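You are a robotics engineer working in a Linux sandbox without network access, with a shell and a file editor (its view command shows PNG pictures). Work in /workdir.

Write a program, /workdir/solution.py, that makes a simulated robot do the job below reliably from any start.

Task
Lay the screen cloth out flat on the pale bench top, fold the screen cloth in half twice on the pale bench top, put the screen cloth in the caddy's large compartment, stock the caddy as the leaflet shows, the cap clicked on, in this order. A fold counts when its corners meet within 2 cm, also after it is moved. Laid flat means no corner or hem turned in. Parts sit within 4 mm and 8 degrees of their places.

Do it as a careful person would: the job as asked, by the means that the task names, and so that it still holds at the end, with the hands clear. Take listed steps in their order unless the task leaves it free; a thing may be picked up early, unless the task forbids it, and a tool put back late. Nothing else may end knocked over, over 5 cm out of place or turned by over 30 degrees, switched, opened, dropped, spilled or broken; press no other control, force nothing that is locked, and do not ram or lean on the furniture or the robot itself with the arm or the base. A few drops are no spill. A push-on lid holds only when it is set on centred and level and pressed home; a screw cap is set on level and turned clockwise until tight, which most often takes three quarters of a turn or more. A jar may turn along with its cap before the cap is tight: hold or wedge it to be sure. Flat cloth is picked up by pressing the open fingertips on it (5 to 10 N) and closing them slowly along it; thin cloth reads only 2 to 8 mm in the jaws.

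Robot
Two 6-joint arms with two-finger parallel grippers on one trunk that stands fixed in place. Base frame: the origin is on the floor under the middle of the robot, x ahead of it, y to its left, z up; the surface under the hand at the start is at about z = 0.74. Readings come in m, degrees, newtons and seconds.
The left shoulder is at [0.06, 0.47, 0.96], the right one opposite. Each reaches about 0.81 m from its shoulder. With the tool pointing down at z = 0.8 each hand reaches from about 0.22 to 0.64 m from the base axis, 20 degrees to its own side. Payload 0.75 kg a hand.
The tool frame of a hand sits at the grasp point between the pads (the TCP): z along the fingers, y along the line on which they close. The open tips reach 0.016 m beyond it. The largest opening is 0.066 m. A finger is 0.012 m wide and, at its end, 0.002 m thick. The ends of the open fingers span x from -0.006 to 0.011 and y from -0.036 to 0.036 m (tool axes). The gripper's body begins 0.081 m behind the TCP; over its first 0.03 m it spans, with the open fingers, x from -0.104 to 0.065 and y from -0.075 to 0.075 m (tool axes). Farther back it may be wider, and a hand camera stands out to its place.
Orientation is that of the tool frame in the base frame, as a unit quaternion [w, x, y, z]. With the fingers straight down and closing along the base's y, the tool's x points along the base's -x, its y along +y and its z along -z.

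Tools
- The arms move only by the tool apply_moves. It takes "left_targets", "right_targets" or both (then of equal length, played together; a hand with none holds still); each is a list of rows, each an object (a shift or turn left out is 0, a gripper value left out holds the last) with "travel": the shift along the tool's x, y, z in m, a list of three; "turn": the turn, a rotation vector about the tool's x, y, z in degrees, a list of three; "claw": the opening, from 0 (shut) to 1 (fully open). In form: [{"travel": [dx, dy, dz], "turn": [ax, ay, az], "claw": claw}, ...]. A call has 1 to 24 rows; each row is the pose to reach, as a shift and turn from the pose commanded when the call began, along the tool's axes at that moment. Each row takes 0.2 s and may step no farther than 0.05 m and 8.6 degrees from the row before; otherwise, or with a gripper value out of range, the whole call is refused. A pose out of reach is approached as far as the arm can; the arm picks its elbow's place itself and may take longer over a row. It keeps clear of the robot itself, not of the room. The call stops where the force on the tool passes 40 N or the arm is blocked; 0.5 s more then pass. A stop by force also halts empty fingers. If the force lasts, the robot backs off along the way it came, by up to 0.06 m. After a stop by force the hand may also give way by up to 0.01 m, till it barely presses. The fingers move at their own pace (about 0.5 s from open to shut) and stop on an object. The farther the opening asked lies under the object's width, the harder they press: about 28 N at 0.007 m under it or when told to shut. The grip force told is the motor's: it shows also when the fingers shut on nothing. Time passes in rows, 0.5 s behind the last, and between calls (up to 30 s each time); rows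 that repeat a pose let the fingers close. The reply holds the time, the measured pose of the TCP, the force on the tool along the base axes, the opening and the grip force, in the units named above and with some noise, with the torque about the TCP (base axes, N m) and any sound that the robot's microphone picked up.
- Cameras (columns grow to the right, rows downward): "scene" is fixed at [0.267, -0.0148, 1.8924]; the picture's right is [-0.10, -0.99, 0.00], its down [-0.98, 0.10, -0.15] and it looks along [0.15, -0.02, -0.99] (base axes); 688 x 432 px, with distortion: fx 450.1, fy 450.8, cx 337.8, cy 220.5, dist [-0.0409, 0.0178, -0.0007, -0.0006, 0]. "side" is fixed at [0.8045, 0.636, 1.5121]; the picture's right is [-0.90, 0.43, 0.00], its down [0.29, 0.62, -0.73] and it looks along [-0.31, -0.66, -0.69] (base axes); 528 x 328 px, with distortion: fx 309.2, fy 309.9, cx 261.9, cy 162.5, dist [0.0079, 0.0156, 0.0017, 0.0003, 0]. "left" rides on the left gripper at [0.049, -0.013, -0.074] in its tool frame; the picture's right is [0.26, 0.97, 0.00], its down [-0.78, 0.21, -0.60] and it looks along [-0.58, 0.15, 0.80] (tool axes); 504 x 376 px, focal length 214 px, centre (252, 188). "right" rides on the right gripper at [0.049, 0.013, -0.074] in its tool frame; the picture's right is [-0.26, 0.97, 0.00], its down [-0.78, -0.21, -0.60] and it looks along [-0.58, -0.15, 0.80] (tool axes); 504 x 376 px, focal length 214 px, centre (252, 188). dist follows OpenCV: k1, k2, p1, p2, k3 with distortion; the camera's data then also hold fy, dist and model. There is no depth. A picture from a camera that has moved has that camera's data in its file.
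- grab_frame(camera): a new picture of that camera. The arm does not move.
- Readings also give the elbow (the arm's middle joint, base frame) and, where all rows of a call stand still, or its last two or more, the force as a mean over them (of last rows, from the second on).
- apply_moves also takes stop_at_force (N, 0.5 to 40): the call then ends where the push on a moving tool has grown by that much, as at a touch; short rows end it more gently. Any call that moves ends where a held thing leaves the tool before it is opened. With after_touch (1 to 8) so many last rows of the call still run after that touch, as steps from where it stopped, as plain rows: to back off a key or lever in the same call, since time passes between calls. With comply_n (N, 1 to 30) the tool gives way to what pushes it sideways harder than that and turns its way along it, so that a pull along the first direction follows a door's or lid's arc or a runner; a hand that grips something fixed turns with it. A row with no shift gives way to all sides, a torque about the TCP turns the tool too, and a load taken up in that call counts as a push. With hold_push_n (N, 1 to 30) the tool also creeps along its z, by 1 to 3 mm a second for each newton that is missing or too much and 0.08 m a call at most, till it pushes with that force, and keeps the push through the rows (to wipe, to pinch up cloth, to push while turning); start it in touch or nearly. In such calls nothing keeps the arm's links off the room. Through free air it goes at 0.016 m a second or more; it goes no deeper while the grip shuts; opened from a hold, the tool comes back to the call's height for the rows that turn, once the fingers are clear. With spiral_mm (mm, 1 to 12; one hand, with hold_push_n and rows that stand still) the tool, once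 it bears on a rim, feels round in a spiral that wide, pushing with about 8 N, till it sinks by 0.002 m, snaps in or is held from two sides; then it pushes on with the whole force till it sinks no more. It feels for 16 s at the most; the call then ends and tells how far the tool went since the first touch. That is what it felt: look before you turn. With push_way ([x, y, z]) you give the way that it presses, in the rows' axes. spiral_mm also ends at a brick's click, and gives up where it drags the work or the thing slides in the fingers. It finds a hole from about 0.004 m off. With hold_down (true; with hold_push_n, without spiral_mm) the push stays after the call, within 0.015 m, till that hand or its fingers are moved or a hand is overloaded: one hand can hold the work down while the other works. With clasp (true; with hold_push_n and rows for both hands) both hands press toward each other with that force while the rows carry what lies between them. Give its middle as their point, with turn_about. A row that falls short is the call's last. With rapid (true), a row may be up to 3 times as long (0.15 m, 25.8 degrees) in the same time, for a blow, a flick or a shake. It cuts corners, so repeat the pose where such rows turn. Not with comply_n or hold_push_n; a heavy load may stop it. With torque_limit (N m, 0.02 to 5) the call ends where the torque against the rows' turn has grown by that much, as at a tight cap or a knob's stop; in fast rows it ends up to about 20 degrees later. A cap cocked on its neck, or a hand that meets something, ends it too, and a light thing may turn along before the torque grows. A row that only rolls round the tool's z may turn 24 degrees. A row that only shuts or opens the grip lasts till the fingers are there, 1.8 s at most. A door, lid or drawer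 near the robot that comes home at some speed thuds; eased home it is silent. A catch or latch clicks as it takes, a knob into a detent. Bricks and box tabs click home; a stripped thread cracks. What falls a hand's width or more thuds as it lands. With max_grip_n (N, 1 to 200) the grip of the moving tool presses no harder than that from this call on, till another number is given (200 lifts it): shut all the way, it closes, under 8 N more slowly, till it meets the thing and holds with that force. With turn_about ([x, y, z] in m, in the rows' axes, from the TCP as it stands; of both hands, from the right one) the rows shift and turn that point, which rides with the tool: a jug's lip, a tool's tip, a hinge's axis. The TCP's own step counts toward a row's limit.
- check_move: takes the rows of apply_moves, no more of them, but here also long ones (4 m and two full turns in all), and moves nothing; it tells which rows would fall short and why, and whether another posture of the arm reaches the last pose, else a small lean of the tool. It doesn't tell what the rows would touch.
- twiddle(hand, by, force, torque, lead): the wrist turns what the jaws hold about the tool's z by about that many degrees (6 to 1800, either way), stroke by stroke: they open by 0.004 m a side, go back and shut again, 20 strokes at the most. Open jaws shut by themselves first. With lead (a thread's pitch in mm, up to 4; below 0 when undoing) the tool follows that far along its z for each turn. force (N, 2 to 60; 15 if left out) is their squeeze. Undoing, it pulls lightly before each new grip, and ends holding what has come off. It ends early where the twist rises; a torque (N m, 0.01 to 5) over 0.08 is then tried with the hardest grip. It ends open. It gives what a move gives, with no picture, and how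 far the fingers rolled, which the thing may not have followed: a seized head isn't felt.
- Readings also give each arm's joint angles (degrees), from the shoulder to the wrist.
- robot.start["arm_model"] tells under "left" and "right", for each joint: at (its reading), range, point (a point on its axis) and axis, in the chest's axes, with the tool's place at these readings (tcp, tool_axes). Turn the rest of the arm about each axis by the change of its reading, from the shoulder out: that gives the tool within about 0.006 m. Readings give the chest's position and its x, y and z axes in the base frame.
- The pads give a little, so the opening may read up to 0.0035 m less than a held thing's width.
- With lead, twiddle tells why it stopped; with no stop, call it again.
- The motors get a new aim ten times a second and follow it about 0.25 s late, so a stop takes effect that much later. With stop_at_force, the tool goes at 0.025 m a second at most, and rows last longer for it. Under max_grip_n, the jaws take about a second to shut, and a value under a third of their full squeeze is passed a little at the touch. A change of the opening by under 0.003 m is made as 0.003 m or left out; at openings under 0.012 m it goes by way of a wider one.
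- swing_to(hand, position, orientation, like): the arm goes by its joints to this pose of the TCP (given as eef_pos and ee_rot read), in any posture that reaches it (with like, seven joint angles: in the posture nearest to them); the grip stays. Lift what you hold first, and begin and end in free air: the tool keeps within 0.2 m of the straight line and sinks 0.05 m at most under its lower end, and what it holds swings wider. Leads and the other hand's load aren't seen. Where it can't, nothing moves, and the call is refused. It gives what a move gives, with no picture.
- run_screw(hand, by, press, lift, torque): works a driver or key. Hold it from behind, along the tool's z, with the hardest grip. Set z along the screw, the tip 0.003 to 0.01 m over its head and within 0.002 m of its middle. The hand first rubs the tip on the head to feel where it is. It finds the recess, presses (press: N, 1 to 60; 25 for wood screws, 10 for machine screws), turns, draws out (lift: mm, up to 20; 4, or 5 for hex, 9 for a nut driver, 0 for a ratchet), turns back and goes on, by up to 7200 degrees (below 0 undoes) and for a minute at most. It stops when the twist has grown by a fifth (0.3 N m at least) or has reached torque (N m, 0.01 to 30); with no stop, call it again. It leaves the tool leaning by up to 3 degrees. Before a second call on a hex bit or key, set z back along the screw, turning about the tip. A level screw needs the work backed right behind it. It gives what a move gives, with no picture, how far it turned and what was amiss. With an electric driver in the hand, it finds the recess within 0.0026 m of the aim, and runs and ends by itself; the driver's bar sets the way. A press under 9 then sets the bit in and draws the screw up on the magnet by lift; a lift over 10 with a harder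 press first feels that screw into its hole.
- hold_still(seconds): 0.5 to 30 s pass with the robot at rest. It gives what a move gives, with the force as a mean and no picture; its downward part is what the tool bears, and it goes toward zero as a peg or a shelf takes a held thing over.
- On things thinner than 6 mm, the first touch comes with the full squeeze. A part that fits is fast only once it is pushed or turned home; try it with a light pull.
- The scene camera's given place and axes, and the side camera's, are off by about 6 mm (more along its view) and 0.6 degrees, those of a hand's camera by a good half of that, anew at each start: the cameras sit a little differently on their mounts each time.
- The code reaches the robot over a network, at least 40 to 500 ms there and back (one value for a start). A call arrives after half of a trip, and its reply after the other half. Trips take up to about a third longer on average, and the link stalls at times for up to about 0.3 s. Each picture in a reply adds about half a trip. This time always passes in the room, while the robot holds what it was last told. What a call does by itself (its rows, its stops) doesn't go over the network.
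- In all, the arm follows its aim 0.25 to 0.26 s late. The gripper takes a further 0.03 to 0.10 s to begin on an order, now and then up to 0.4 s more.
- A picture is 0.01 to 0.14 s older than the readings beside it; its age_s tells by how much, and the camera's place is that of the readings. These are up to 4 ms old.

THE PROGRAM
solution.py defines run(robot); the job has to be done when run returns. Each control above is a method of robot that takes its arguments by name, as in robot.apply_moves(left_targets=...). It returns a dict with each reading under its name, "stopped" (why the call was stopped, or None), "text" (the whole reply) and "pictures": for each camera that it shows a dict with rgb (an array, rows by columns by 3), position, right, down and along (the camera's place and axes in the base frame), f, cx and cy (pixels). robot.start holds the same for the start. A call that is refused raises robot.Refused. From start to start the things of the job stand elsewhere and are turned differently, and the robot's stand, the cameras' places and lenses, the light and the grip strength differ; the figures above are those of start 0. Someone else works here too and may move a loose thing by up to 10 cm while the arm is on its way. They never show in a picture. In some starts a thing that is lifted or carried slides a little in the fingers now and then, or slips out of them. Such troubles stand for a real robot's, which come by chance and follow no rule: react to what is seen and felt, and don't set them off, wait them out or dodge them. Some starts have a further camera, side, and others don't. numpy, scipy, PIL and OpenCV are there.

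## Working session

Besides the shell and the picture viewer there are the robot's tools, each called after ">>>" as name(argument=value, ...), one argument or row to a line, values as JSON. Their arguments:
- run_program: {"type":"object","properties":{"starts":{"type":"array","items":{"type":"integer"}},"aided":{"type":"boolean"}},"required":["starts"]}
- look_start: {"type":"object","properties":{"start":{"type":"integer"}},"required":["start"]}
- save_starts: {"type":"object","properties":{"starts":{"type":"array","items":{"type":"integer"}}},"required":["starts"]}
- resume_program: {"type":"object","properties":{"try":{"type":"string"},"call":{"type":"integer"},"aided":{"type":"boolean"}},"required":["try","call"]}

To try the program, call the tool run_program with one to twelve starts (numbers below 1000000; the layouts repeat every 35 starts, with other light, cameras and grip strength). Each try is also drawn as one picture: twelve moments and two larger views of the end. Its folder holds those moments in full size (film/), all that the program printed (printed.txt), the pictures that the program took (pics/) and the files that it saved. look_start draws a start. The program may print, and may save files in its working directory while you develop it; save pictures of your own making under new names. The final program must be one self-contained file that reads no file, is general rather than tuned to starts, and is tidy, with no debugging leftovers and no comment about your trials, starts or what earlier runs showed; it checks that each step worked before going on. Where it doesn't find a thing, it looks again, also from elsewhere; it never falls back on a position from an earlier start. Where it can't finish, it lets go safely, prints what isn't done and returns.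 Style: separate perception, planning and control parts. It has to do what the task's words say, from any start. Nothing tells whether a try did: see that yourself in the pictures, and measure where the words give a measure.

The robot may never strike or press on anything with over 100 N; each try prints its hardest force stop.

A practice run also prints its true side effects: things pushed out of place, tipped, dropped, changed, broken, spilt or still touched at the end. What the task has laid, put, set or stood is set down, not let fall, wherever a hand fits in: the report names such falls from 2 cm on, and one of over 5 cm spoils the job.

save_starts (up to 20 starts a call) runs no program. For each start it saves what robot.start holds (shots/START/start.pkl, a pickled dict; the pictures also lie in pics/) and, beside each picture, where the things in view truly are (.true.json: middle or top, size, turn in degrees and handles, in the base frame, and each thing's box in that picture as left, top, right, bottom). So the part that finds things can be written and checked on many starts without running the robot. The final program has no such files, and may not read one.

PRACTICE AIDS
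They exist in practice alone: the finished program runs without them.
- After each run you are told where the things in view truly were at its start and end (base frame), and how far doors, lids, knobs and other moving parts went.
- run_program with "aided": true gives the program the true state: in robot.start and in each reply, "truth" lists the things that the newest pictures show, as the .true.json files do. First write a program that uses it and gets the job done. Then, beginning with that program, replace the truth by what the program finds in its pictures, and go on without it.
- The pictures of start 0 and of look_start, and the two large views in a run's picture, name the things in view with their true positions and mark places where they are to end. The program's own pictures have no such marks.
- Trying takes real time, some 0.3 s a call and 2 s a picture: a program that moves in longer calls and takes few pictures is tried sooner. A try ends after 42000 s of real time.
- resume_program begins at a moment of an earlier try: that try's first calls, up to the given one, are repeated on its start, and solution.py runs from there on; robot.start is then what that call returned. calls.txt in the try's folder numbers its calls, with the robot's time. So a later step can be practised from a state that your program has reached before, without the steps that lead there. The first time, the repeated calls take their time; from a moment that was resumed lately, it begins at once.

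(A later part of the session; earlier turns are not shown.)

>>> resume_program(
  try="007_start0",
  call=73,
  aided=true,
)

```text
start 0: the program ran to its end; ended at 214 s after 27 calls; force stops 0; side effects: none; picture: runs/008_start0/film.png
truly, at the start (base frame, m): screen cloth middle [0.488, 0.124, 0.759], its own corners [[0.597, 0.109, 0.745], [0.553, 0.144, 0.741], [0.482, 0.215, 0.745], [0.432, -0.009, 0.767]], 31% lying open; pale bench top top [0.645, -0.14, 0.74], turned 90.0 degrees; caddy's large compartment top [0.464, -0.435, 0.744], turned -90.0 degrees; screen cleaner middle [0.41, 0.305, 0.799], turned 159.0 degrees; dusting brush middle [0.33, 0.185, 0.8], turned -90.0 degrees; swab tube middle [0.348, 0.106, 0.789], turned -46.0 degrees; air bulb middle [0.304, -0.095, 0.801], turned -39.0 degrees; pump cap middle [0.425, 0.205, 0.755], turned 130.0 degrees; supplies tray middle [0.33, 0.18, 0.749], turned -90.0 degrees
truly, at the end (base frame, m): screen cloth middle [0.511, -0.083, 0.747], its own corners [[0.364, -0.095, 0.741], [0.522, 0.092, 0.756], [0.404, -0.058, 0.748], [0.578, -0.281, 0.759]], 49% lying open; pale bench top top [0.645, -0.14, 0.74], turned 90.0 degrees; caddy's large compartment top [0.464, -0.435, 0.744], turned -90.0 degrees; screen cleaner middle [0.41, 0.305, 0.799], turned 159.0 degrees; dusting brush middle [0.33, 0.185, 0.8], turned -90.0 degrees; swab tube middle [0.348, 0.106, 0.789], turned -46.0 degrees; air bulb middle [0.344, -0.62, 0.801], turned -124.0 degrees; pump cap middle [0.425, 0.205, 0.755], turned 130.0 degrees; supplies tray middle [0.33, 0.18, 0.749], turned -90.0 degrees
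89.0 real 187 tip [0.4195 0.0389 1.0197] err [-0.5056 -0.4086 -0.2635] w 0.0022 F [ 4.3 -5.4  0. ]  [[0.416, -0.114, 0.8], [0.387, 0.027, 0.977], [0.429, -0.077, 0.854], [0.407, -0.274, 1.002]] 0.21
hang t 189.0 real 187 tip [ 0.4201 -0.2591  1.0186] err [ 0.1399  0.1514 -1.3343] w 0.0022 F [ 0.7  0.3 -3.5]  [[0.416, -0.114, 0.8], [0.387, 0.027, 0.977], [0.429, -0.077, 0.854], [0.407, -0.274, 1.002]] 0.21
stretch t 190.6 real 195 tip [0.4191 0.046  1.0203] err [-0.9117 -0.7766  0.2845] w 0.0022 F [ 4.2 -6.7  0.2]  [[0.417, -0.116, 0.804], [0.386, 0.035, 0.978], [0.425, -0.079, 0.862], [0.407, -0.281, 1.003]] 0.2
stretch t 190.6 real 195 tip [ 0.4203 -0.2666  1.0199] err [ 0.2774  0.1614 -0.0447] w 0.0022 F [5.8 3.2 0.9]  [[0.417, -0.116, 0.804], [0.386, 0.035, 0.978], [0.425, -0.079, 0.862], [0.407, -0.281, 1.003]] 0.2
gap 0.31264468259913764 0.3135809664418866
stretch t 192.0 real 201 tip [0.419  0.0533 1.0209] err [-0.9694 -0.9706  0.8767] w 0.0022 F [ 6.7 -6.7  1.2]  [[0.438, -0.111, 0.81], [0.388, 0.043, 0.977], [0.403, -0.082, 0.873], [0.407, -0.289, 1.001]] 0.21
stretch t 192.0 real 201 tip [ 0.4198 -0.2736  1.0188] err [-0.2484  0.6726 -1.1325] w 0.0022 F [ 3.6  1.6 -0.2]  [[0.438, -0.111, 0.81], [0.388, 0.043, 0.977], [0.403, -0.082, 0.873], [0.407, -0.289, 1.001]] 0.21
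gap 0.3269441212957471 0.3285809664418866
stretch t 193.2 real 206 tip [0.4172 0.0595 1.0206] err [-2.7702 -2.2447  0.6156] w 0.0022 F [ 5.4 -5.8  0.8]  [[0.433, -0.107, 0.817], [0.383, 0.051, 0.977], [0.394, -0.086, 0.881], [0.409, -0.295, 1.001]] 0.21
stretch t 193.2 real 206 tip [ 0.4196 -0.2795  1.0194] err [-0.4114  2.2916 -0.6308] w 0.0022 F [ 4.4  2.  -0.5]  [[0.433, -0.107, 0.817], [0.383, 0.051, 0.977], [0.394, -0.086, 0.881], [0.409, -0.295, 1.001]] 0.21
gap 0.339054698923146 0.34358096644188657
CHECKPOINT taut call 91 t 195.9
laid t 202.6 real 249 tip [0.5586 0.077  0.7593] err [-1.4022 -0.0192 -0.7373] w 0.0022 F [-7.5  5.2  0.8]  [[0.364, -0.095, 0.741], [0.514, 0.09, 0.756], [0.404, -0.058, 0.748], [0.542, -0.276, 0.745]] 0.48
laid t 202.6 real 249 tip [ 0.5586 -0.2567  0.7596] err [-1.3599  0.3712 -0.4226] w 0.0022 F [-6.7 -1.8  0.4]  [[0.364, -0.095, 0.741], [0.514, 0.09, 0.756], [0.404, -0.058, 0.748], [0.542, -0.276, 0.745]] 0.48
home t 211.3 real 263 tip [0.0678 0.2329 1.0245] err [-0.4279 -0.7533  0.0513] w 0.04 F [ 0.4 -4.6  1.7]  [[0.364, -0.095, 0.741], [0.522, 0.092, 0.756], [0.404, -0.058, 0.748], [0.578, -0.281, 0.759]] 0.49
CHECKPOINT tri call 100 t 214.2
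```

```bash
cd /workdir/dev; python3 show.py last 's0*' 4 480
```

```text
(no output)
```

View /workdir/view/a.png

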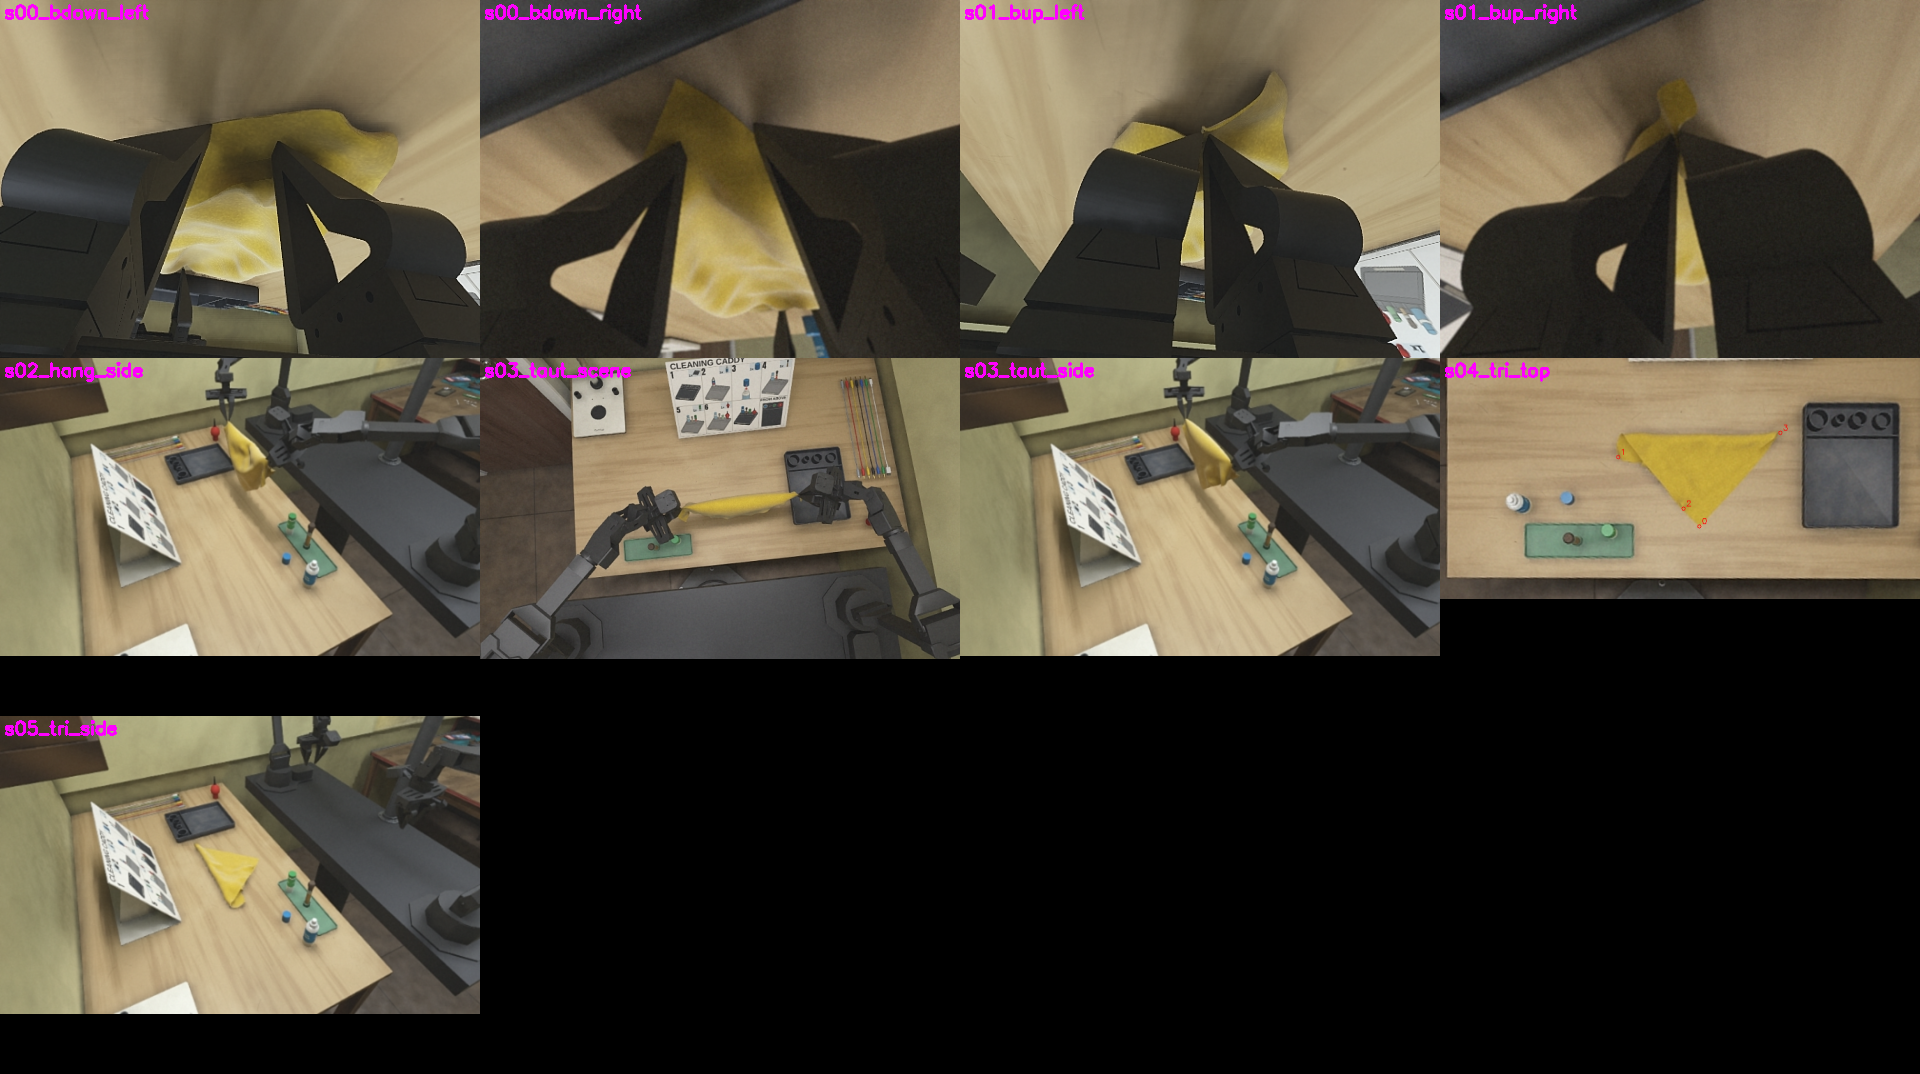

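```bash
cd /workdir/dev; cat >> x.py <<'E'
def leaned(side,xy,yaw,lean):
    r=radial(side,xy); return rot_z(r)@rot_y(-lean)@rot_z(-r)@hand_axes(yaw)
def pair(x,y,z,d,lean,yaw=90):
    L,R=[x,y+d/2],[x,y-d/2]
    return {'left':P(L,z,leaned('left',L,-yaw,lean)),'right':P(R,z,leaned('right',R,yaw,lean))}
def through(rig,stations,speed=0.2,**kw):
    paths={s:[] for s in stations[0]}; last={s:rig.arms[s].goal for s in paths}
    for st in stations:
        n=max(2,int(max(rows_needed(last[s],st[s],speed) for s in st)/1.6+0.99))
        for s in st:
            t=turn_vector(last[s].axes.T@st[s].axes)
            paths[s]+=[Pose.with_tip(last[s].tip+k/n*(st[s].tip-last[s].tip),last[s].axes@turn_matrix(k/n*t)) for k in range(1,n+1)]
        last=st
    return rig.play(paths,**kw)
def gap(rig): return length(rig.arms['left'].pose.tip-rig.arms['right'].pose.tip)
E
cat > e5.py <<'E'
def run(robot):
    rig=begin(robot,'008_start0/tri.pkl')
    a,b=np.array([0.364,-0.095]),np.array([0.578,-0.281]); u=unit(b-a); n=np.array([-u[1],u[0]])
    L=a+0.018*u+0.006*n; R=b-0.022*u+0.006*n; d=length(L-R); h=heading(u)
    pinch(rig,{'left':(L,hand_axes(h,5)),'right':(R,hand_axes(h+180,0))},opening=0.035,pics='c')
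    m=(L+R)/2
    both(rig,{'left':P(L,0.86,hand_axes(h,5)),'right':P(R,0.86,hand_axes(h+180,0))},speed=0.2)
    u2=direction((h-90)/2)
    through(rig,[{'left':P(m-u2*d/2,0.96,hand_axes((h-90)/2,20)),'right':P(m+u2*d/2,0.96,hand_axes((h-90)/2+180,10))},pair(0.50,-0.14,1.06,d,45)]); [say(rig,'hang',s) for s in SIDES]; snap(rig,'hang',['side'])
    for k in (1,2,3):
        both(rig,pair(0.50,-0.14,1.06,d+0.008*k,45),speed=0.2); print('gap',gap(rig),d+0.008*k)
        if gap(rig)<d+0.008*k-0.004: break
    snap(rig,'taut',['side']); d=gap(rig)-0.004
    checkpoint(rig,'taut',d=d)
    through(rig,[pair(0.60,-0.13,1.04,d,60),pair(0.59,-0.13,1.0,d,55),pair(0.45,-0.13,0.84,d,25),pair(0.33,-0.13,0.77,d,5),pair(0.285,-0.13,0.748,d,0)],speed=0.15); [say(rig,'laid',s) for s in SIDES]
    snap(rig,'laid',SIDES)
    rig.grip({s:0.04 for s in SIDES},rows=1); home(rig); say(rig,'home','left'); top(rig,'flat'); snap(rig,'flat',['side'])
    checkpoint(rig,'flat')
E
python3 build.py dbg.py x.py e5.py
```

```text
(no output)
```

>>> resume_program(
  try="008_start0",
  call=100,
  aided=true,
)

```text
start 0: the program ran to its end; ended at 256 s after 26 calls; force stops 0; side effects: none; picture: runs/009_start0/film.png
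truly, at the start (base frame, m): screen cloth middle [0.488, 0.124, 0.759], its own corners [[0.597, 0.109, 0.745], [0.553, 0.144, 0.741], [0.482, 0.215, 0.745], [0.432, -0.009, 0.767]], 31% lying open; pale bench top top [0.645, -0.14, 0.74], turned 90.0 degrees; caddy's large compartment top [0.464, -0.435, 0.744], turned -90.0 degrees; screen cleaner middle [0.41, 0.305, 0.799], turned 159.0 degrees; dusting brush middle [0.33, 0.185, 0.8], turned -90.0 degrees; swab tube middle [0.348, 0.106, 0.789], turned -46.0 degrees; air bulb middle [0.304, -0.095, 0.801], turned -39.0 degrees; pump cap middle [0.425, 0.205, 0.755], turned 130.0 degrees; supplies tray middle [0.33, 0.18, 0.749], turned -90.0 degrees
truly, at the end (base frame, m): screen cloth middle [0.499, -0.279, 0.751], its own corners [[0.367, -0.207, 0.741], [0.643, -0.15, 0.755], [0.424, -0.203, 0.748], [0.441, -0.47, 0.757]], 52% lying open; pale bench top top [0.645, -0.14, 0.74], turned 90.0 degrees; caddy's large compartment top [0.464, -0.435, 0.744], turned -90.0 degrees; screen cleaner middle [0.41, 0.305, 0.799], turned 159.0 degrees; dusting brush middle [0.33, 0.185, 0.8], turned -90.0 degrees; swab tube middle [0.348, 0.106, 0.789], turned -46.0 degrees; air bulb middle [0.344, -0.62, 0.801], turned -124.0 degrees; pump cap middle [0.425, 0.205, 0.755], turned 130.0 degrees
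[ 0.362  -0.0653  0.7623] err [-0.9466  3.0932 25.8687] w 0.0352 F [ 0.5 -1.2  1.2]  [[0.364, -0.095, 0.741], [0.522, 0.092, 0.756], [0.404, -0.058, 0.748], [0.578, -0.281, 0.759]] 0.49
down t 223.7 real 71 tip [ 0.5643 -0.2626  0.7605] err [-1.0642 -0.5261 24.5457] w 0.0352 F [-1.1 -0.3  1.6]  [[0.364, -0.095, 0.741], [0.522, 0.092, 0.756], [0.404, -0.058, 0.748], [0.578, -0.281, 0.759]] 0.49
shut t 228.4 real 78 tip [ 0.363  -0.0658  0.7607] err [ 0.0347  2.5962 24.2367] w 0.0 F [ 4.1 -4.2  0.4]  [[0.364, -0.095, 0.741], [0.526, 0.093, 0.755], [0.406, -0.06, 0.748], [0.569, -0.285, 0.761]] 0.49
shut t 228.4 real 78 tip [ 0.5647 -0.2636  0.7598] err [-0.6361 -1.5843 23.8208] w 0.0013 F [-3.5 -1.5  1.9]  [[0.364, -0.095, 0.741], [0.526, 0.093, 0.755], [0.406, -0.06, 0.748], [0.569, -0.285, 0.761]] 0.49
up t 230.4 real 82 tip [ 0.3629 -0.0668  0.807 ] err [ 0.259   0.9967 33.9202] w 0.0 F [-1.1  0.8 -2. ]  [[0.365, -0.106, 0.741], [0.53, 0.092, 0.755], [0.407, -0.07, 0.748], [0.572, -0.284, 0.802]] 0.51
up t 230.4 real 82 tip [ 0.5667 -0.2627  0.7997] err [ 1.3339 -0.7054 24.679 ] w 0.0013 F [ 0.   0.7 -4.4]  [[0.365, -0.106, 0.741], [0.53, 0.092, 0.755], [0.407, -0.07, 0.748], [0.572, -0.284, 0.802]] 0.51
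hang t 234.8 real 91 tip [ 0.3765 -0.0585  0.917 ] err [-123.4659  -40.2988 -142.9596] w 0.0 F [ 1.7 -3.9 -0.8]  [[0.393, -0.197, 0.741], [0.561, 0.028, 0.755], [0.433, -0.157, 0.748], [0.557, -0.298, 0.928]] 0.44
hang t 234.8 real 91 tip [ 0.5513 -0.2754  0.9247] err [  51.2539  -13.6857 -135.2858] w 0.0013 F [ 8.6  4.2 -0.1]  [[0.393, -0.197, 0.741], [0.561, 0.028, 0.755], [0.433, -0.157, 0.748], [0.557, -0.298, 0.928]] 0.44
gap 0.28530300035519446 0.25153483031204465
gap 0.2903695219835044 0.25953483031204466
gap 0.29715454369993666 0.26753483031204467
CHECKPOINT taut call 117 t 240.8
laid t 244.3 real 110 tip [ 0.1918 -0.0801  0.7849] err [-93.2103 -96.648   36.9073] w 0.0 F [-3.1  9.   0.5]  [[0.367, -0.207, 0.741], [0.644, -0.149, 0.755], [0.424, -0.203, 0.748], [0.431, -0.464, 0.817]] 0.52
laid t 244.3 real 110 tip [ 0.4356 -0.4477  0.8099] err [ 150.6094 -171.0843   61.8924] w 0.0013 F [ 6.1  1.9 -2.9]  [[0.367, -0.207, 0.741], [0.644, -0.149, 0.755], [0.424, -0.203, 0.748], [0.431, -0.464, 0.817]] 0.52
home t 252.9 real 120 tip [-0.0493 -0.0088  1.0956] err [-117.5132 -242.4607   71.0946] w 0.04 F [-0.7 -0.6 -2.1]  [[0.367, -0.207, 0.741], [0.643, -0.15, 0.755], [0.424, -0.203, 0.748], [0.441, -0.47, 0.757]] 0.52
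CHECKPOINT flat call 126 t 255.7
```

```bash
cd /workdir/dev; python3 show.py last 's0*' 5 384
```

```text
(no output)
```

View /workdir/view/a.png

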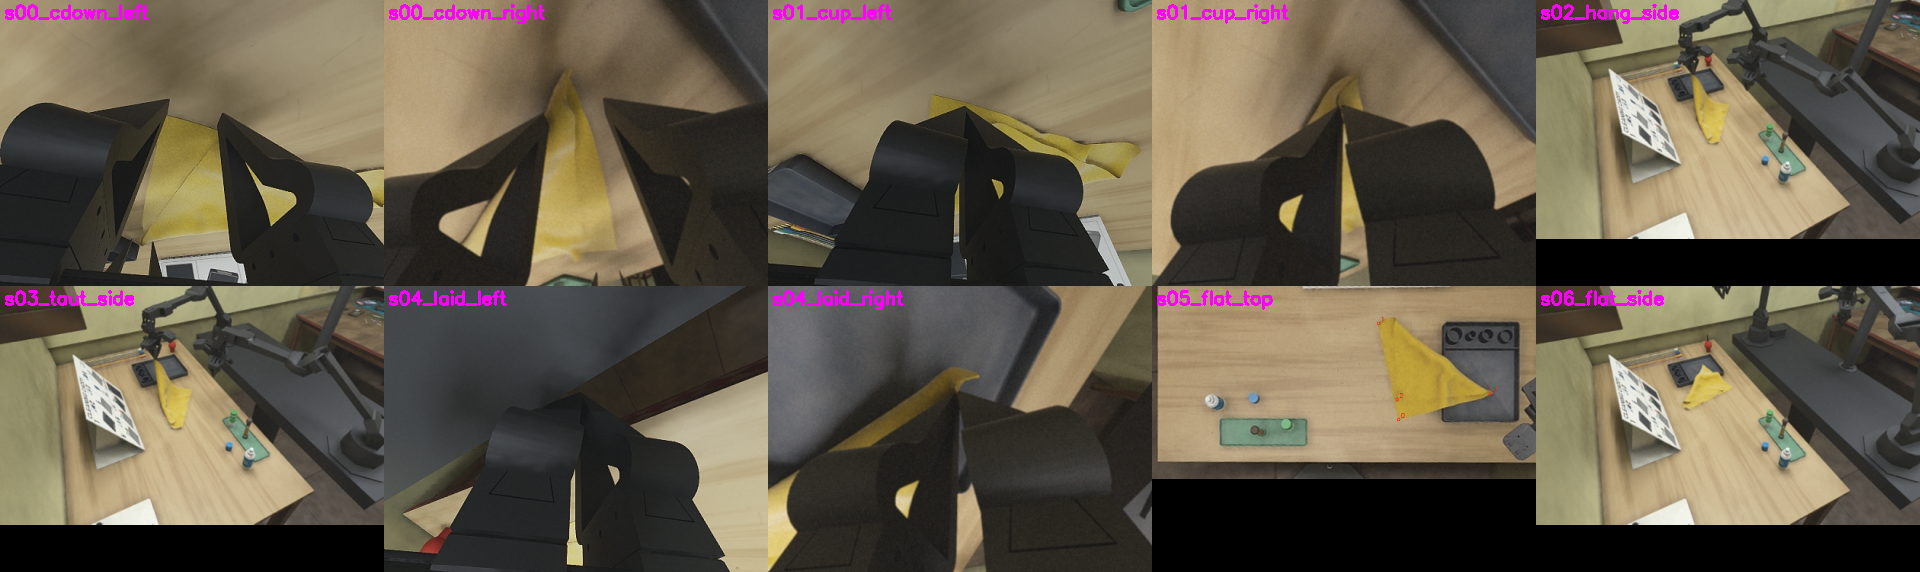

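```bash
cd /workdir/dev; cat > e6.py <<'E'
def run(robot):
    rig=begin(robot,'008_start0/tri.pkl')
    a,b=np.array([0.364,-0.095]),np.array([0.578,-0.281]); u=unit(b-a); n=np.array([-u[1],u[0]])
    L=a+0.018*u+0.006*n; R=b-0.022*u+0.006*n; d=length(L-R); h=heading(u)
    spots={'left':(L,hand_axes(h,5)),'right':(R,hand_axes(h+180,0))}
    r=rig.travel({s:P(xy,0.92,ax) for s,(xy,ax) in spots.items()},openings={s:0.035 for s in spots}); print(r['text'][:1500]); print(list(r)); [say(rig,'a',s) for s in SIDES]
    snap(rig,'a')
    r=both(rig,{s:P(xy,0.80,ax) for s,(xy,ax) in spots.items()}); print(r['text'][:600]); [say(rig,'a',s) for s in SIDES]
    r=rig.robot.check_move(left_targets=[{'travel':[-0.05,0,0]}],right_targets=[{'travel':[0,0,0]}]); print(r)
E
python3 build.py dbg.py x.py e6.py
```

```text
(no output)
```

>>> resume_program(
  try="008_start0",
  call=100,
  aided=true,
)

```text
start 0: the program ran to its end; ended at 224 s after 5 calls; force stops 1, the hardest at 40 N; side effects: none; picture: runs/010_start0/film.png
truly, at the start (base frame, m): screen cloth middle [0.488, 0.124, 0.759], its own corners [[0.597, 0.109, 0.745], [0.553, 0.144, 0.741], [0.482, 0.215, 0.745], [0.432, -0.009, 0.767]], 31% lying open; pale bench top top [0.645, -0.14, 0.74], turned 90.0 degrees; caddy's large compartment top [0.464, -0.435, 0.744], turned -90.0 degrees; screen cleaner middle [0.41, 0.305, 0.799], turned 159.0 degrees; dusting brush middle [0.33, 0.185, 0.8], turned -90.0 degrees; swab tube middle [0.348, 0.106, 0.789], turned -46.0 degrees; air bulb middle [0.304, -0.095, 0.801], turned -39.0 degrees; pump cap middle [0.425, 0.205, 0.755], turned 130.0 degrees; supplies tray middle [0.33, 0.18, 0.749], turned -90.0 degrees
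truly, at the end (base frame, m): screen cloth middle [0.511, -0.083, 0.747], its own corners [[0.364, -0.095, 0.741], [0.522, 0.092, 0.756], [0.404, -0.058, 0.748], [0.578, -0.281, 0.759]], 49% lying open; pale bench top top [0.645, -0.14, 0.74], turned 90.0 degrees; caddy's large compartment top [0.464, -0.435, 0.744], turned -90.0 degrees; screen cleaner middle [0.41, 0.305, 0.799], turned 159.0 degrees; dusting brush middle [0.33, 0.185, 0.8], turned -90.0 degrees; swab tube middle [0.348, 0.106, 0.789], turned -46.0 degrees; air bulb middle [0.344, -0.62, 0.801], turned -124.0 degrees; pump cap middle [0.425, 0.205, 0.755], turned 130.0 degrees; cleaning caddy middle [0.5, -0.435, 0.758], turned -90.0 degrees; supplies tray middle [0.33, 0.18, 0.749], turned -90.0 degrees; caddy leaflet middle [0.84, -0.141, 0.873], turned -89.0 degrees; grey barrel plug middle [0.53, -0.608, 0.745], turned 90.0 degrees; red banana plug middle [0.527, -0.628, 0.745], turned 90.0 degrees; grey test lead middle [0.72, -0.608, 0.742]; yellow banana plug middle [0.527, -0.648, 0.745], turned 90.0 degrees; red test lead middle [0.72, -0.628, 0.742]
e base axes)', 'truth': [{'name': 'screen cloth', 'centre': [0.511, -0.083, 0.747], 'corners': [[0.364, -0.095, 0.741], [0.578, -0.281, 0.759], [0.573, 0.084, 0.754], [0.535, 0.094, 0.751]], 'top_z': 0.767, 'own_corners': [[0.364, -0.095, 0.741], [0.522, 0.092, 0.756], [0.404, -0.058, 0.748], [0.578, -0.281, 0.759]], 'lies_open': 0.49}, {'name': 'pale bench top', 'top': [0.645, -0.14, 0.74], 'size': [1.24, 0.79], 'yaw': 90.0}, {'name': "caddy's large compartment", 'top': [0.464, -0.435, 0.744], 'size': [0.202, 0.2], 'yaw': -90.0}, {'name': 'screen cleaner', 'centre': [0.41, 0.305, 0.799], 'size': [0.036, 0.036, 0.118], 'yaw': 159.0, 'tilt': 0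, 'foot_top_z': [0.74, 0.858]}, {'name': 'dusting brush', 'centre': [0.33, 0.185, 0.8], 'size': [0.024, 0.024, 0.112], 'yaw': -90.0, 'tilt': 0, 'foot_top_z': [0.744, 0.856]}, {'name': 'swab tube', 'centre': [0.348, 0.106, 0.789], 'size': [0.027, 0.027, 0.09], 'yaw': -46.0, 'tilt': 0, 'foot_top_z': [0.744, 0.834]}, {'name': 'air bulb', 'centre': [0.344, -0.62, 0.801], 'size': [0.05, 0.05, 0.122], 'yaw': -124.0, 'tilt': 0, 'foot_top_z': [0.74, 0.862]}, {'name': 'pump cap', 'centre': [0.425, 0.205, 0.755], 'size': [0.027, 0.027, 0.031], 'yaw': 130.0, 'tilt': 0, 'foot_top_z': [0.74, 0.771]}, {'name': 'cleaning caddy', 'centre': [0.5, -0.435, 0.758], 'size': [0.212, 0.28, 0.036], 'yaw': -90.0, 'tilt': 0, 'foot_top_z': [0.74, 0.776]}, {'name': 'supplies tray', 'centre': [0.33, 0.18, 0.749], 'size': [0.25, 0.08, 0.018], 'yaw': -90.0, 'tilt': 0, 'foot_top_z': [0.74, 0.758]}, {'name': 'caddy leaflet', 'centre': [0.84, -0.141, 0.873], 'size': [0.42, 0.193, 0.265], 'yaw': -89.0, 'tilt': 0, 'foot_top_z': [0.74, 1.005]}, {'name': 'grey barrel plug', 'centre': [0.53, -0.608, 0.745], 'size': [0.01, 0.01, 0.036], 'yaw': 90.0, 'tilt': 90, 'foot_top_z': [0.74, 0.75]}, {'name': 'red banana plug', 'centre': [0.527, -0.628, 0.745], 'size': [0.01, 0.01, 0.043], 'yaw': 90.0, 'tilt': 90, 'foot_top_z': [0.74, 0.75]}, {'name': 'grey test lead', 'centre': [0.72, -0.608, 0.742], 'corners': [[0.554, -0.608, 0.745], [0.554, -0.608, 0.745], [0.886, -0.608, 0.745], [0.886, -0.608, 0.745]], 'top_z': 0.745}, {'name': 'yellow banana plug', 'centre': [0.527, -0.648, 0.745], 'size': [0.01, 0.01, 0.043], 'yaw': 90.0, 'tilt': 90, 'foot_top_z': [0.74, 0.75]}, {'name': 'red test lead', 'centre': [0.72, -0.628, 0.742], 'corners': [[0.554, -0.628, 0.745], [0.554, -0.628, 0.745], [0.886, -0.628, 0.745], [0.886, -0.628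, 0.745]], 'top_z': 0.745}], 'pictures': {}}
```

```bash
cd /workdir/dev; cut -c1-330 ../runs/010*/printed.txt | head -40; python3 show.py last 's0*' 2 600
```

```text
t: 217.7
left_eef_pos: [0.2629, 0.0097, 0.9674]
left_ee_rot: [0.03, 0.41, 0.911, 0.029]
left_contact_force: [2.1, -5.8, 1.6]
left_ft_torque: [-0.27, -0.18, 0.1]
left_gripper_width: 0.0352
left_gripper_force: 0.0
left_joint angles: [68.1, 30.3, 0.0, 63.9, -4.8, 85.6, 20.0]
left_elbow: [0.1361, 0.2819, 1.1889]
right_eef_pos: [0.3459, -0.1929, 0.9864]
right_ee_rot: [0.013, 0.831, -0.552, 0.062]
right_contact_force: [3.9, 0.3, 0.9]
right_ft_torque: [0.36, -0.09, 0.04]
right_gripper_width: 0.0352
right_gripper_force: 0.1
right_joint angles: [47.8, 9.0, 0.0, 93.1, -7.5, 78.5, -63.5]
right_elbow: [0.1312, -0.392, 1.2469]
left joints allow a turn about the tool's z of: [190.0, -150.0]
right joints allow a turn about the tool's z of: [230.0, -110.0]
chest position: [0.0001, -0.0, 0.96]
chest axes: [[1.0, 0.0, 0.0001], [0.0, 1.0, 0.0], [-0.0001, 0.0, 1.0]]
stops so far: 1, the hardest at 40 N
stopped in row 14 (left hand): the force on the tool passed its limit at 40 N (the readings are from after the stop) (hand on the other arm); the commanded pose is now the measured one
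['stopped', 'text', 't', 'left_eef_pos', 'left_ee_rot', 'left_contact_force', 'left_ft_torque', 'left_gripper_width', 'left_gripper_force', 'left_joint angles', 'left_elbow', 'right_eef_pos', 'right_ee_rot', 'right_contact_force', 'right_ft_torque', 'right_gripper_width', 'right_gripper_force', 'right_joint angles', 'right_elbow
a t 217.7 real 2 tip [0.2582 0.0131 0.9524] err [0. 0. 0.] w 0.0352 F [ 2.1 -5.8  1.6] stopped in row 14 (left hand): the force on the tool passed its limit at 40 N (the readings are from after the stop) (hand on the other arm); the commanded pose is now the measured one [[0.364, -0.095, 0.741], [0.522, 0.092, 0.756], [0.404, -0
a t 217.7 real 2 tip [ 0.3421 -0.199   0.9692] err [0. 0. 0.] w 0.0352 F [3.9 0.3 0.9] stopped in row 14 (left hand): the force on the tool passed its limit at 40 N (the readings are from after the stop) (hand on the other arm); the commanded pose is now the measured one [[0.364, -0.095, 0.741], [0.522, 0.092, 0.756], [0.404, -0
t: 223.4
left_eef_pos: [0.3609, -0.0788, 0.8305]
left_ee_rot: [0.073, 0.374, 0.925, -0.009]
left_contact_force: [0.2, -1.6, 1.0]
left_ft_torque: [0.15, 0.1, -0.02]
left_gripper_width: 0.0352
left_gripper_force: 0.1
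left_joint angles: [62.7, 69.4, 0.0, 17.1, -4.7, 86.5, 18.7]
left_elbow: [0.198, 0.202, 1.0101]
right_eef_pos: [0.56, -0.2451, 0.8273]
right_ee_rot: [0.017, 0.957, -0.287, 0.038]
right_contact_force: [-7.5, -4.2, 1.0]
right_ft_torque: [0.11, -0.05, 0.01]
right_gripper_width: 0.0352
```

View /workdir/view/a.png

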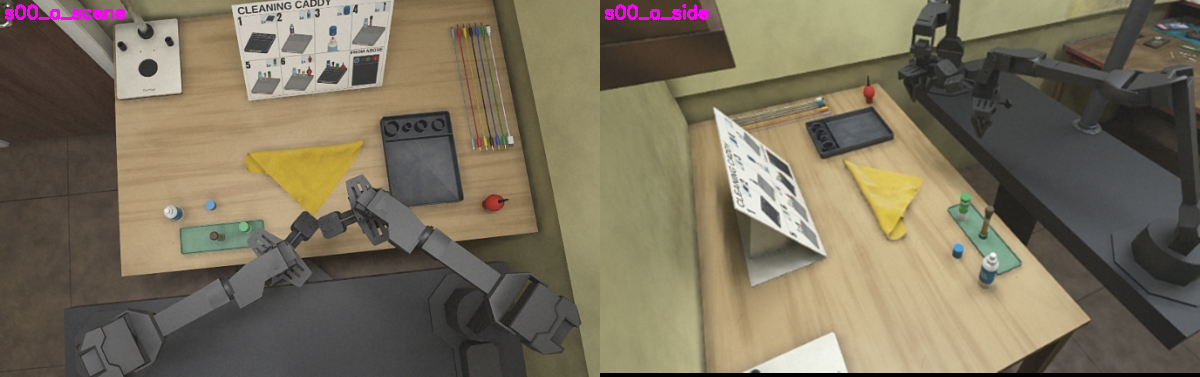

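```bash
cd /workdir/dev; cut -c1-260 ../runs/010*/printed.txt | sed -n '41,60p'; grep -o "'text': '[^']*'" ../runs/010*/printed.txt | tail -1 | cut -c1-1500;  python3 - <<'E'
from util import *
d=load(0); print(d.keys()); print(d['arm_model']['left'] if 'arm_model' in d else '')
E
sed -n '100,130p' ../runs/009_start0/calls.txt; head -c 1200 ../runs/009_start0/printed.txt
```

```text
right_gripper_force: 0.1
right_joint angles: [25.8, 46.2, 0.0, 62.9, -4.7, 69.0, -119.2]
right_elbow: 
a t 223.4 real 6 tip [ 0.3587 -0.0761  0.8158] err [-3.1429 -9.6633 19.3414] w 0.0352 F [ 0.2 -1.6  1. ]  [[0.364, -0.095, 0.741], [0.522, 0.092, 0.756], [0.404, -0.058, 0.748], [0.578, -0.281, 0.759]] 0.49
a t 223.4 real 6 tip [ 0.5632 -0.2513  0.8116] err [-2.0969 10.7761 11.5583] w 0.0352 F [-7.5 -4.2  1. ]  [[0.364, -0.095, 0.741], [0.522, 0.092, 0.756], [0.404, -0.058, 0.748], [0.578, -0.281, 0.759]] 0.49
{'stopped': None, 'text': 'left hand would fall short: row 1 (row 1: joint 2 at its end (1 is at the shoulder); short by 0.05 m and 0.0 degrees; no clear posture reaches the last pose from here; it does with the tool turned by [-21.0, -22.0, -1.0] degrees abou
'text': 'left hand would fall short: row 1 (row 1: joint 2 at its end (1 is at the shoulder); short by 0.05 m and 0.0 degrees; no clear posture reaches the last pose from here; it does with the tool turned by [-21.0, -22.0, -1.0] degrees about the base axes)'
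dict_keys(['stopped', 'text', 't', 'left_eef_pos', 'left_ee_rot', 'left_contact_force', 'left_ft_torque', 'left_gripper_width', 'left_gripper_force', 'left_joint angles', 'left_elbow', 'right_eef_pos', 'right_ee_rot', 'right_contact_force', 'right_ft_torque', 'right_gripper_width', 'right_gripper_force', 'right_joint angles', 'right_elbow', 'chest position', 'chest axes', 'pictures', 'arm_model'])
{'at': [27.3, 2.45, 0.01, 102.25, 0.08, 76.32, 27.17], 'range': [[-175.0, 175.0], [-104.0, 70.0], [0.0, 0.0], [2.0, 178.0], [-175.0, 175.0], [-105.0, 126.0], [-175.0, 175.0]], 'point': [[0.06, 0.47, -0.0481], [0.06, 0.47, 0.0], [0.06, 0.47, 0.0], [0.1243, 0.4368, 0.2972], [0.2962, 0.3481, 0.2464], [0.3821, 0.3037, 0.2211], [0.3804, 0.3045, 0.1163]], 'axis': [[0.0, 0.0, -1.0], [0.4586, 0.8886, 0.0], [0.0, 0.0, 0.0], [0.4586, 0.8886, 0.0], [-0.8596, 0.4436, 0.2537], [0.4583, 0.8888, -0.0014], [0.0164, -0.0069, 0.9998]], 'slides': [False, False, False, False, False, False, False], 'tcp': [0.3789, 0.3051, 0.0214], 'tool_axes': [[-0.9999, 0.0011, 0.0156], [0.0012, 1.0, 0.0069], [-0.0156, 0.0069, -0.9999]]}
100 214.2 s hold_still
101 219.8 s apply_moves
102 222.3 s apply_moves
103 223.7 s apply_moves
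104 224.1 s grab_frame
105 224.8 s grab_frame
106 228.4 s apply_moves
107 230.4 s apply_moves
108 230.8 s grab_frame
109 231.5 s grab_frame
110 233.5 s apply_moves
111 234.8 s apply_moves
112 235.1 s grab_frame
113 236.6 s apply_moves
114 237.7 s apply_moves
115 238.8 s apply_moves
116 239.2 s grab_frame
117 240.8 s hold_still
118 244.3 s apply_moves
119 244.7 s grab_frame
120 245.4 s grab_frame
121 247.0 s apply_moves
122 249.3 s apply_moves
123 252.9 s apply_moves
124 253.3 s grab_frame
125 254.1 s grab_frame
126 255.7 s hold_still
down t 223.7 real 71 tip [ 0.362  -0.0653  0.7623] err [-0.9466  3.0932 25.8687] w 0.0352 F [ 0.5 -1.2  1.2]  [[0.364, -0.095, 0.741], [0.522, 0.092, 0.756], [0.404, -0.058, 0.748], [0.578, -0.281, 0.759]] 0.49
down t 223.7 real 71 tip [ 0.5643 -0.2626  0.7605] err [-1.0642 -0.5261 24.5457] w 0.0352 F [-1.1 -0.3  1.6]  [[0.364, -0.095, 0.741], [0.522, 0.092, 0.756], [0.404, -0.058, 0.748], [0.578, -0.281, 0.759]] 0.49
shut t 228.4 real 78 tip [ 0.363  -0.0658  0.7607] err [ 0.0347  2.5962 24.2367] w 0.0 F [ 4.1 -4.2  0.4]  [[0.364, -0.095, 0.741], [0.526, 0.093, 0.755], [0.406, -0.06, 0.748], [0.569, -0.285, 0.761]] 0.49
shut t 228.4 real 78 tip [ 0.5647 -0.2636  0.7598] err [-0.6361 -1.5843 23.8208] w 0.0013 F [-3.5 -1.5  1.9]  [[0.364, -0.095, 0.741], [0.526, 0.093, 0.755], [0.406, -0.06, 0.748], [0.569, -0.285, 0.761]] 0.49
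up t 230.4 real 82 tip [ 0.3629 -0.0668  0.807 ] err [ 0.259   0.9967 33.9202] w 0.0 F [-1.1  0.8 -2. ]  [[0.365, -0.106, 0.741], [0.53, 0.092, 0.755], [0.407, -0.07, 0.748], [0.572, -0.284, 0.802]] 0.51
up t 230.4 real 82 tip [ 0.5667 -0.2627  0.7997] err [ 1.3339 -0.7054 24.679 ] w 0.0013 F [ 0.   0.7 -4.4]  [[0.365, -0.106, 0.741], [0.53, 0.092, 0.755], [0
```

```bash
cd /workdir; cat > src/30_plan_base.py <<'E'


# ======================================================================================
# Planning: reach, room and ways through free air
# ======================================================================================

JOINT_LIMITS = np.array([[-165, 165], [-98, 67.5], [20, 170], [-120, 120], [12, 120], [-168, 168]])
SAFE_Z = BENCH_Z + 0.16           # empty fingertips at this height pass over all that stands near


def reach_left(errors, pose):
    """How many degrees the tightest joint has to spare at a pose; negative out of reach."""
    joints = errors.motor_angles(pose)
    return float(min((joints - JOINT_LIMITS[:, 0]).min(), (JOINT_LIMITS[:, 1] - joints).min()))


def leaning(side, place, yaw, lean):
    """Tool axes that close across the heading yaw, and lean away from the shoulder."""
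    radial = heading(np.asarray(place)[:2] - SHOULDER[side][:2])
    return rot_z(radial) @ rot_y(-lean) @ rot_z(-radial) @ hand_axes(yaw)


def ball_box(low, high, radius):
    """Balls (x, y, z, radius) that fill a box."""
    ticks = [np.linspace(a + radius, b - radius, int(np.ceil((b - a) / radius / 1.3))) for a, b in zip(low, high)]
    return np.array([[*centre, radius * 1.1] for centre in itertools.product(*ticks)])


HAND_BALLS = np.vstack([ball_box([-0.042, -0.075, -0.125], [0.042, 0.075, -0.081], 0.02),
                        ball_box([-0.04, -0.04, -0.2], [0.04, 0.04, -0.125], 0.035),
                        ball_box([-0.116, -0.026, -0.145], [-0.04, 0.026, -0.085], 0.025),
                        ball_box([0.03, -0.03, -0.11], [0.068, 0.03, -0.066], 0.018)])


def hand_balls(pose, opening):
    """The hand as balls (x, y, z, radius) in the base frame. The fingers taper towards their tips."""
    rise = np.array([0.002, 0.008, 0.015, 0.024, 0.035, 0.048, 0.063, 0.08])
    radius = 0.002 + 0.19 * rise
    fingers = [np.c_[TIP[0] + edge * 0.004 + 0 * rise, sign * (opening / 2 + radius), TIP[2] - rise, radius]
               for sign in (-1, 1) for edge in (-1, 1)]
    balls = np.vstack([*fingers, HAND_BALLS])
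    return np.c_[pose.point(balls[:, :3]), balls[:, 3]]


def arm_balls(side, pose, opening=FULL_OPENING):
    joints, wrist = inverse(side, pose), pose.place - HAND * pose.axes[:, 2]
    elbow = SHOULDER[side] + rot_z(MIRROR[side] * joints[0]) @ rot_y(joints[1]) @ UPPER_ARM
    return np.vstack([hand_balls(pose, opening), np.c_[np.linspace(wrist, elbow, 7), np.full(7, 0.042)]])


def arms_apart(poses):
    left, right = (arm_balls(side, poses[side]) for side in SIDES)
    return float((cdist(left[:, :3], right[:, :3]) - left[:, 3:] - right[:, 3]).min())


@dataclass
class Solid:
    """An upright prism on the bench: a rectangle, widened all round by a radius."""
    middle: np.ndarray
    top: float
    radius: float = 0.0
    half: tuple = (0.0, 0.0)
    yaw: float = 0.0

    def beside(self, points):
        """The distance of points from the prism as seen from above."""
        off = abs((np.asarray(points)[..., :2] - self.middle[:2]) @ rot_z(self.yaw)[:2, :2]) - self.half
        return length(np.maximum(off, 0)) + np.minimum(off.max(-1), 0) - self.radius

    def distance(self, points):
        off = np.stack([self.beside(points), points[..., 2] - self.top], -1)
        return length(np.maximum(off, 0)) + np.minimum(off.max(-1), 0)


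def clearance(balls, solids):
    return min([float((solid.distance(balls[:, :3]) - balls[:, 3]).min()) for solid in solids], default=1.0)


def polar_pose(side, azimuth, reach, z, lean=0.0, twist=0.0):
    """A pose at an azimuth (towards the robot's middle) and a reach from the shoulder."""
    yaw = MIRROR[side] * azimuth
    return Pose(at_height(SHOULDER[side][:2] + reach * direction(yaw), z),
                hand_axes(yaw, lean) @ rot_z(-MIRROR[side] * twist))


def stowed(side):
    """Over the robot's own base, where the hand hides nothing of the bench."""
    return polar_pose(side, 88, 0.24, 1.04)


def paths_apart(paths):
    """The least distance between the arms as they follow their paths row by row."""
    count = max(len(path) for path in paths.values())
    return min(arms_apart({side: path[min(row, len(path) - 1)] for side, path in paths.items()}) for row in range(count))


def transit(starts, goals, speed):
    """Paths that take the hands to their goals, one waiting for the other where they would meet."""
    paths = {side: around(side, starts[side], goals[side], speed) if side in goals else [starts[side]] for side in SIDES}
    options = [paths] + [{**paths, side: [starts[side]] * wait + paths[side]} for wait in (4, 8, 16, 32) for side in goals]
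    for option in options:
        if paths_apart(option) > 0.015:
            return {side: option[side] for side in goals}
    return None
E
python3 - <<'E'
import re
s=open('/workdir/src/60_setup.py').read()
a=s.index('def polar_pose'); b=s.index('SURVEY_POSES')
open('/workdir/src/60_setup.py','w').write(s[:a]+s[b:])
s=open('/workdir/src/00_head.py').read()
s=s.replace('from scipy.spatial.transform','from scipy.spatial.distance import cdist\nfrom scipy.spatial.transform')
open('/workdir/src/00_head.py','w').write(s)
s=open('/workdir/src/50_control.py').read()
old=s[s.index('    def travel('):s.index('    def settle(')]
s=s.replace(old,'''    def travel(self, goals, speed=0.25, openings=None):
        """Take each hand named round its shoulder to its goal, clear of the other arm."""
        paths = transit({side: arm.goal for side, arm in self.arms.items()}, goals, speed)
        if paths is None:
            for side in SIDES:
                self.play({side: around(side, self.arms[side].goal, stowed(side), speed)})
            paths = transit({side: arm.goal for side, arm in self.arms.items()}, goals, speed)
        if paths is None:
            raise Trouble("the arms are in each other's way")
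        return self.play(paths, openings)

''')
open('/workdir/src/50_control.py','w').write(s)
E
cd dev; python3 build.py; python3 - <<'E'
from lib import *
import pickle,time
from util import sheet
from PIL import Image
import json,glob
print(len(HAND_BALLS))
# overlay model on the scene + side picture of run 010
d=pickle.load(open('../runs/008_start0/tri.pkl','rb'))
J={'left':[68.1,30.3,63.9,-4.8,85.6,20.0],'right':[47.8,9.0,93.1,-7.5,78.5,-63.5]}
poses={s:ArmErrors(s,d['arms'][s]['e']).true_pose(np.array(J[s])) for s in J}
print(arms_apart(poses))
ims=[]
st=pickle.load(open('../shots/0/start.pkl','rb'))
for cam in ('scene','side'):
    v=View(st['pictures'][cam]); 
    if cam=='scene': v.pose=Pose(*d['scene'])
    im=cv2.resize(np.array(Image.open(f'../runs/010_start0/s00_a_{cam}.png')),None,fx=4,fy=4,interpolation=cv2.INTER_CUBIC)
    m=np.zeros(im.shape[:2],np.uint8)
    for s in J:
        B=arm_balls(s,poses[s],0.035); px=(v.project(B[:,:3])+.5)*4; r=B[:,3]/v.pose.local(B[:,:3])[:,2]*v.focal[0]*4
        for p,q in zip(px,r): cv2.circle(m,tuple(p.astype(int)),int(q),1,-1)
    cv2.drawContours(im,cv2.findContours(m,cv2.RETR_LIST,cv2.CHAIN_APPROX_NONE)[0],-1,(255,0,0),1)
    c=((v.project((poses['left'].place+poses['right'].place)/2+[0,0,.08])+.5)*4).astype(int)
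    ims.append(im[max(0,c[1]-280):c[1]+280,max(0,c[0]-450):c[0]+450])
sheet(ims,2,'a')
t=time.time(); arms_apart(poses); print(time.time()-t)
E
```

```text
80
-0.007979953446975975
0.0008378028869628906
```

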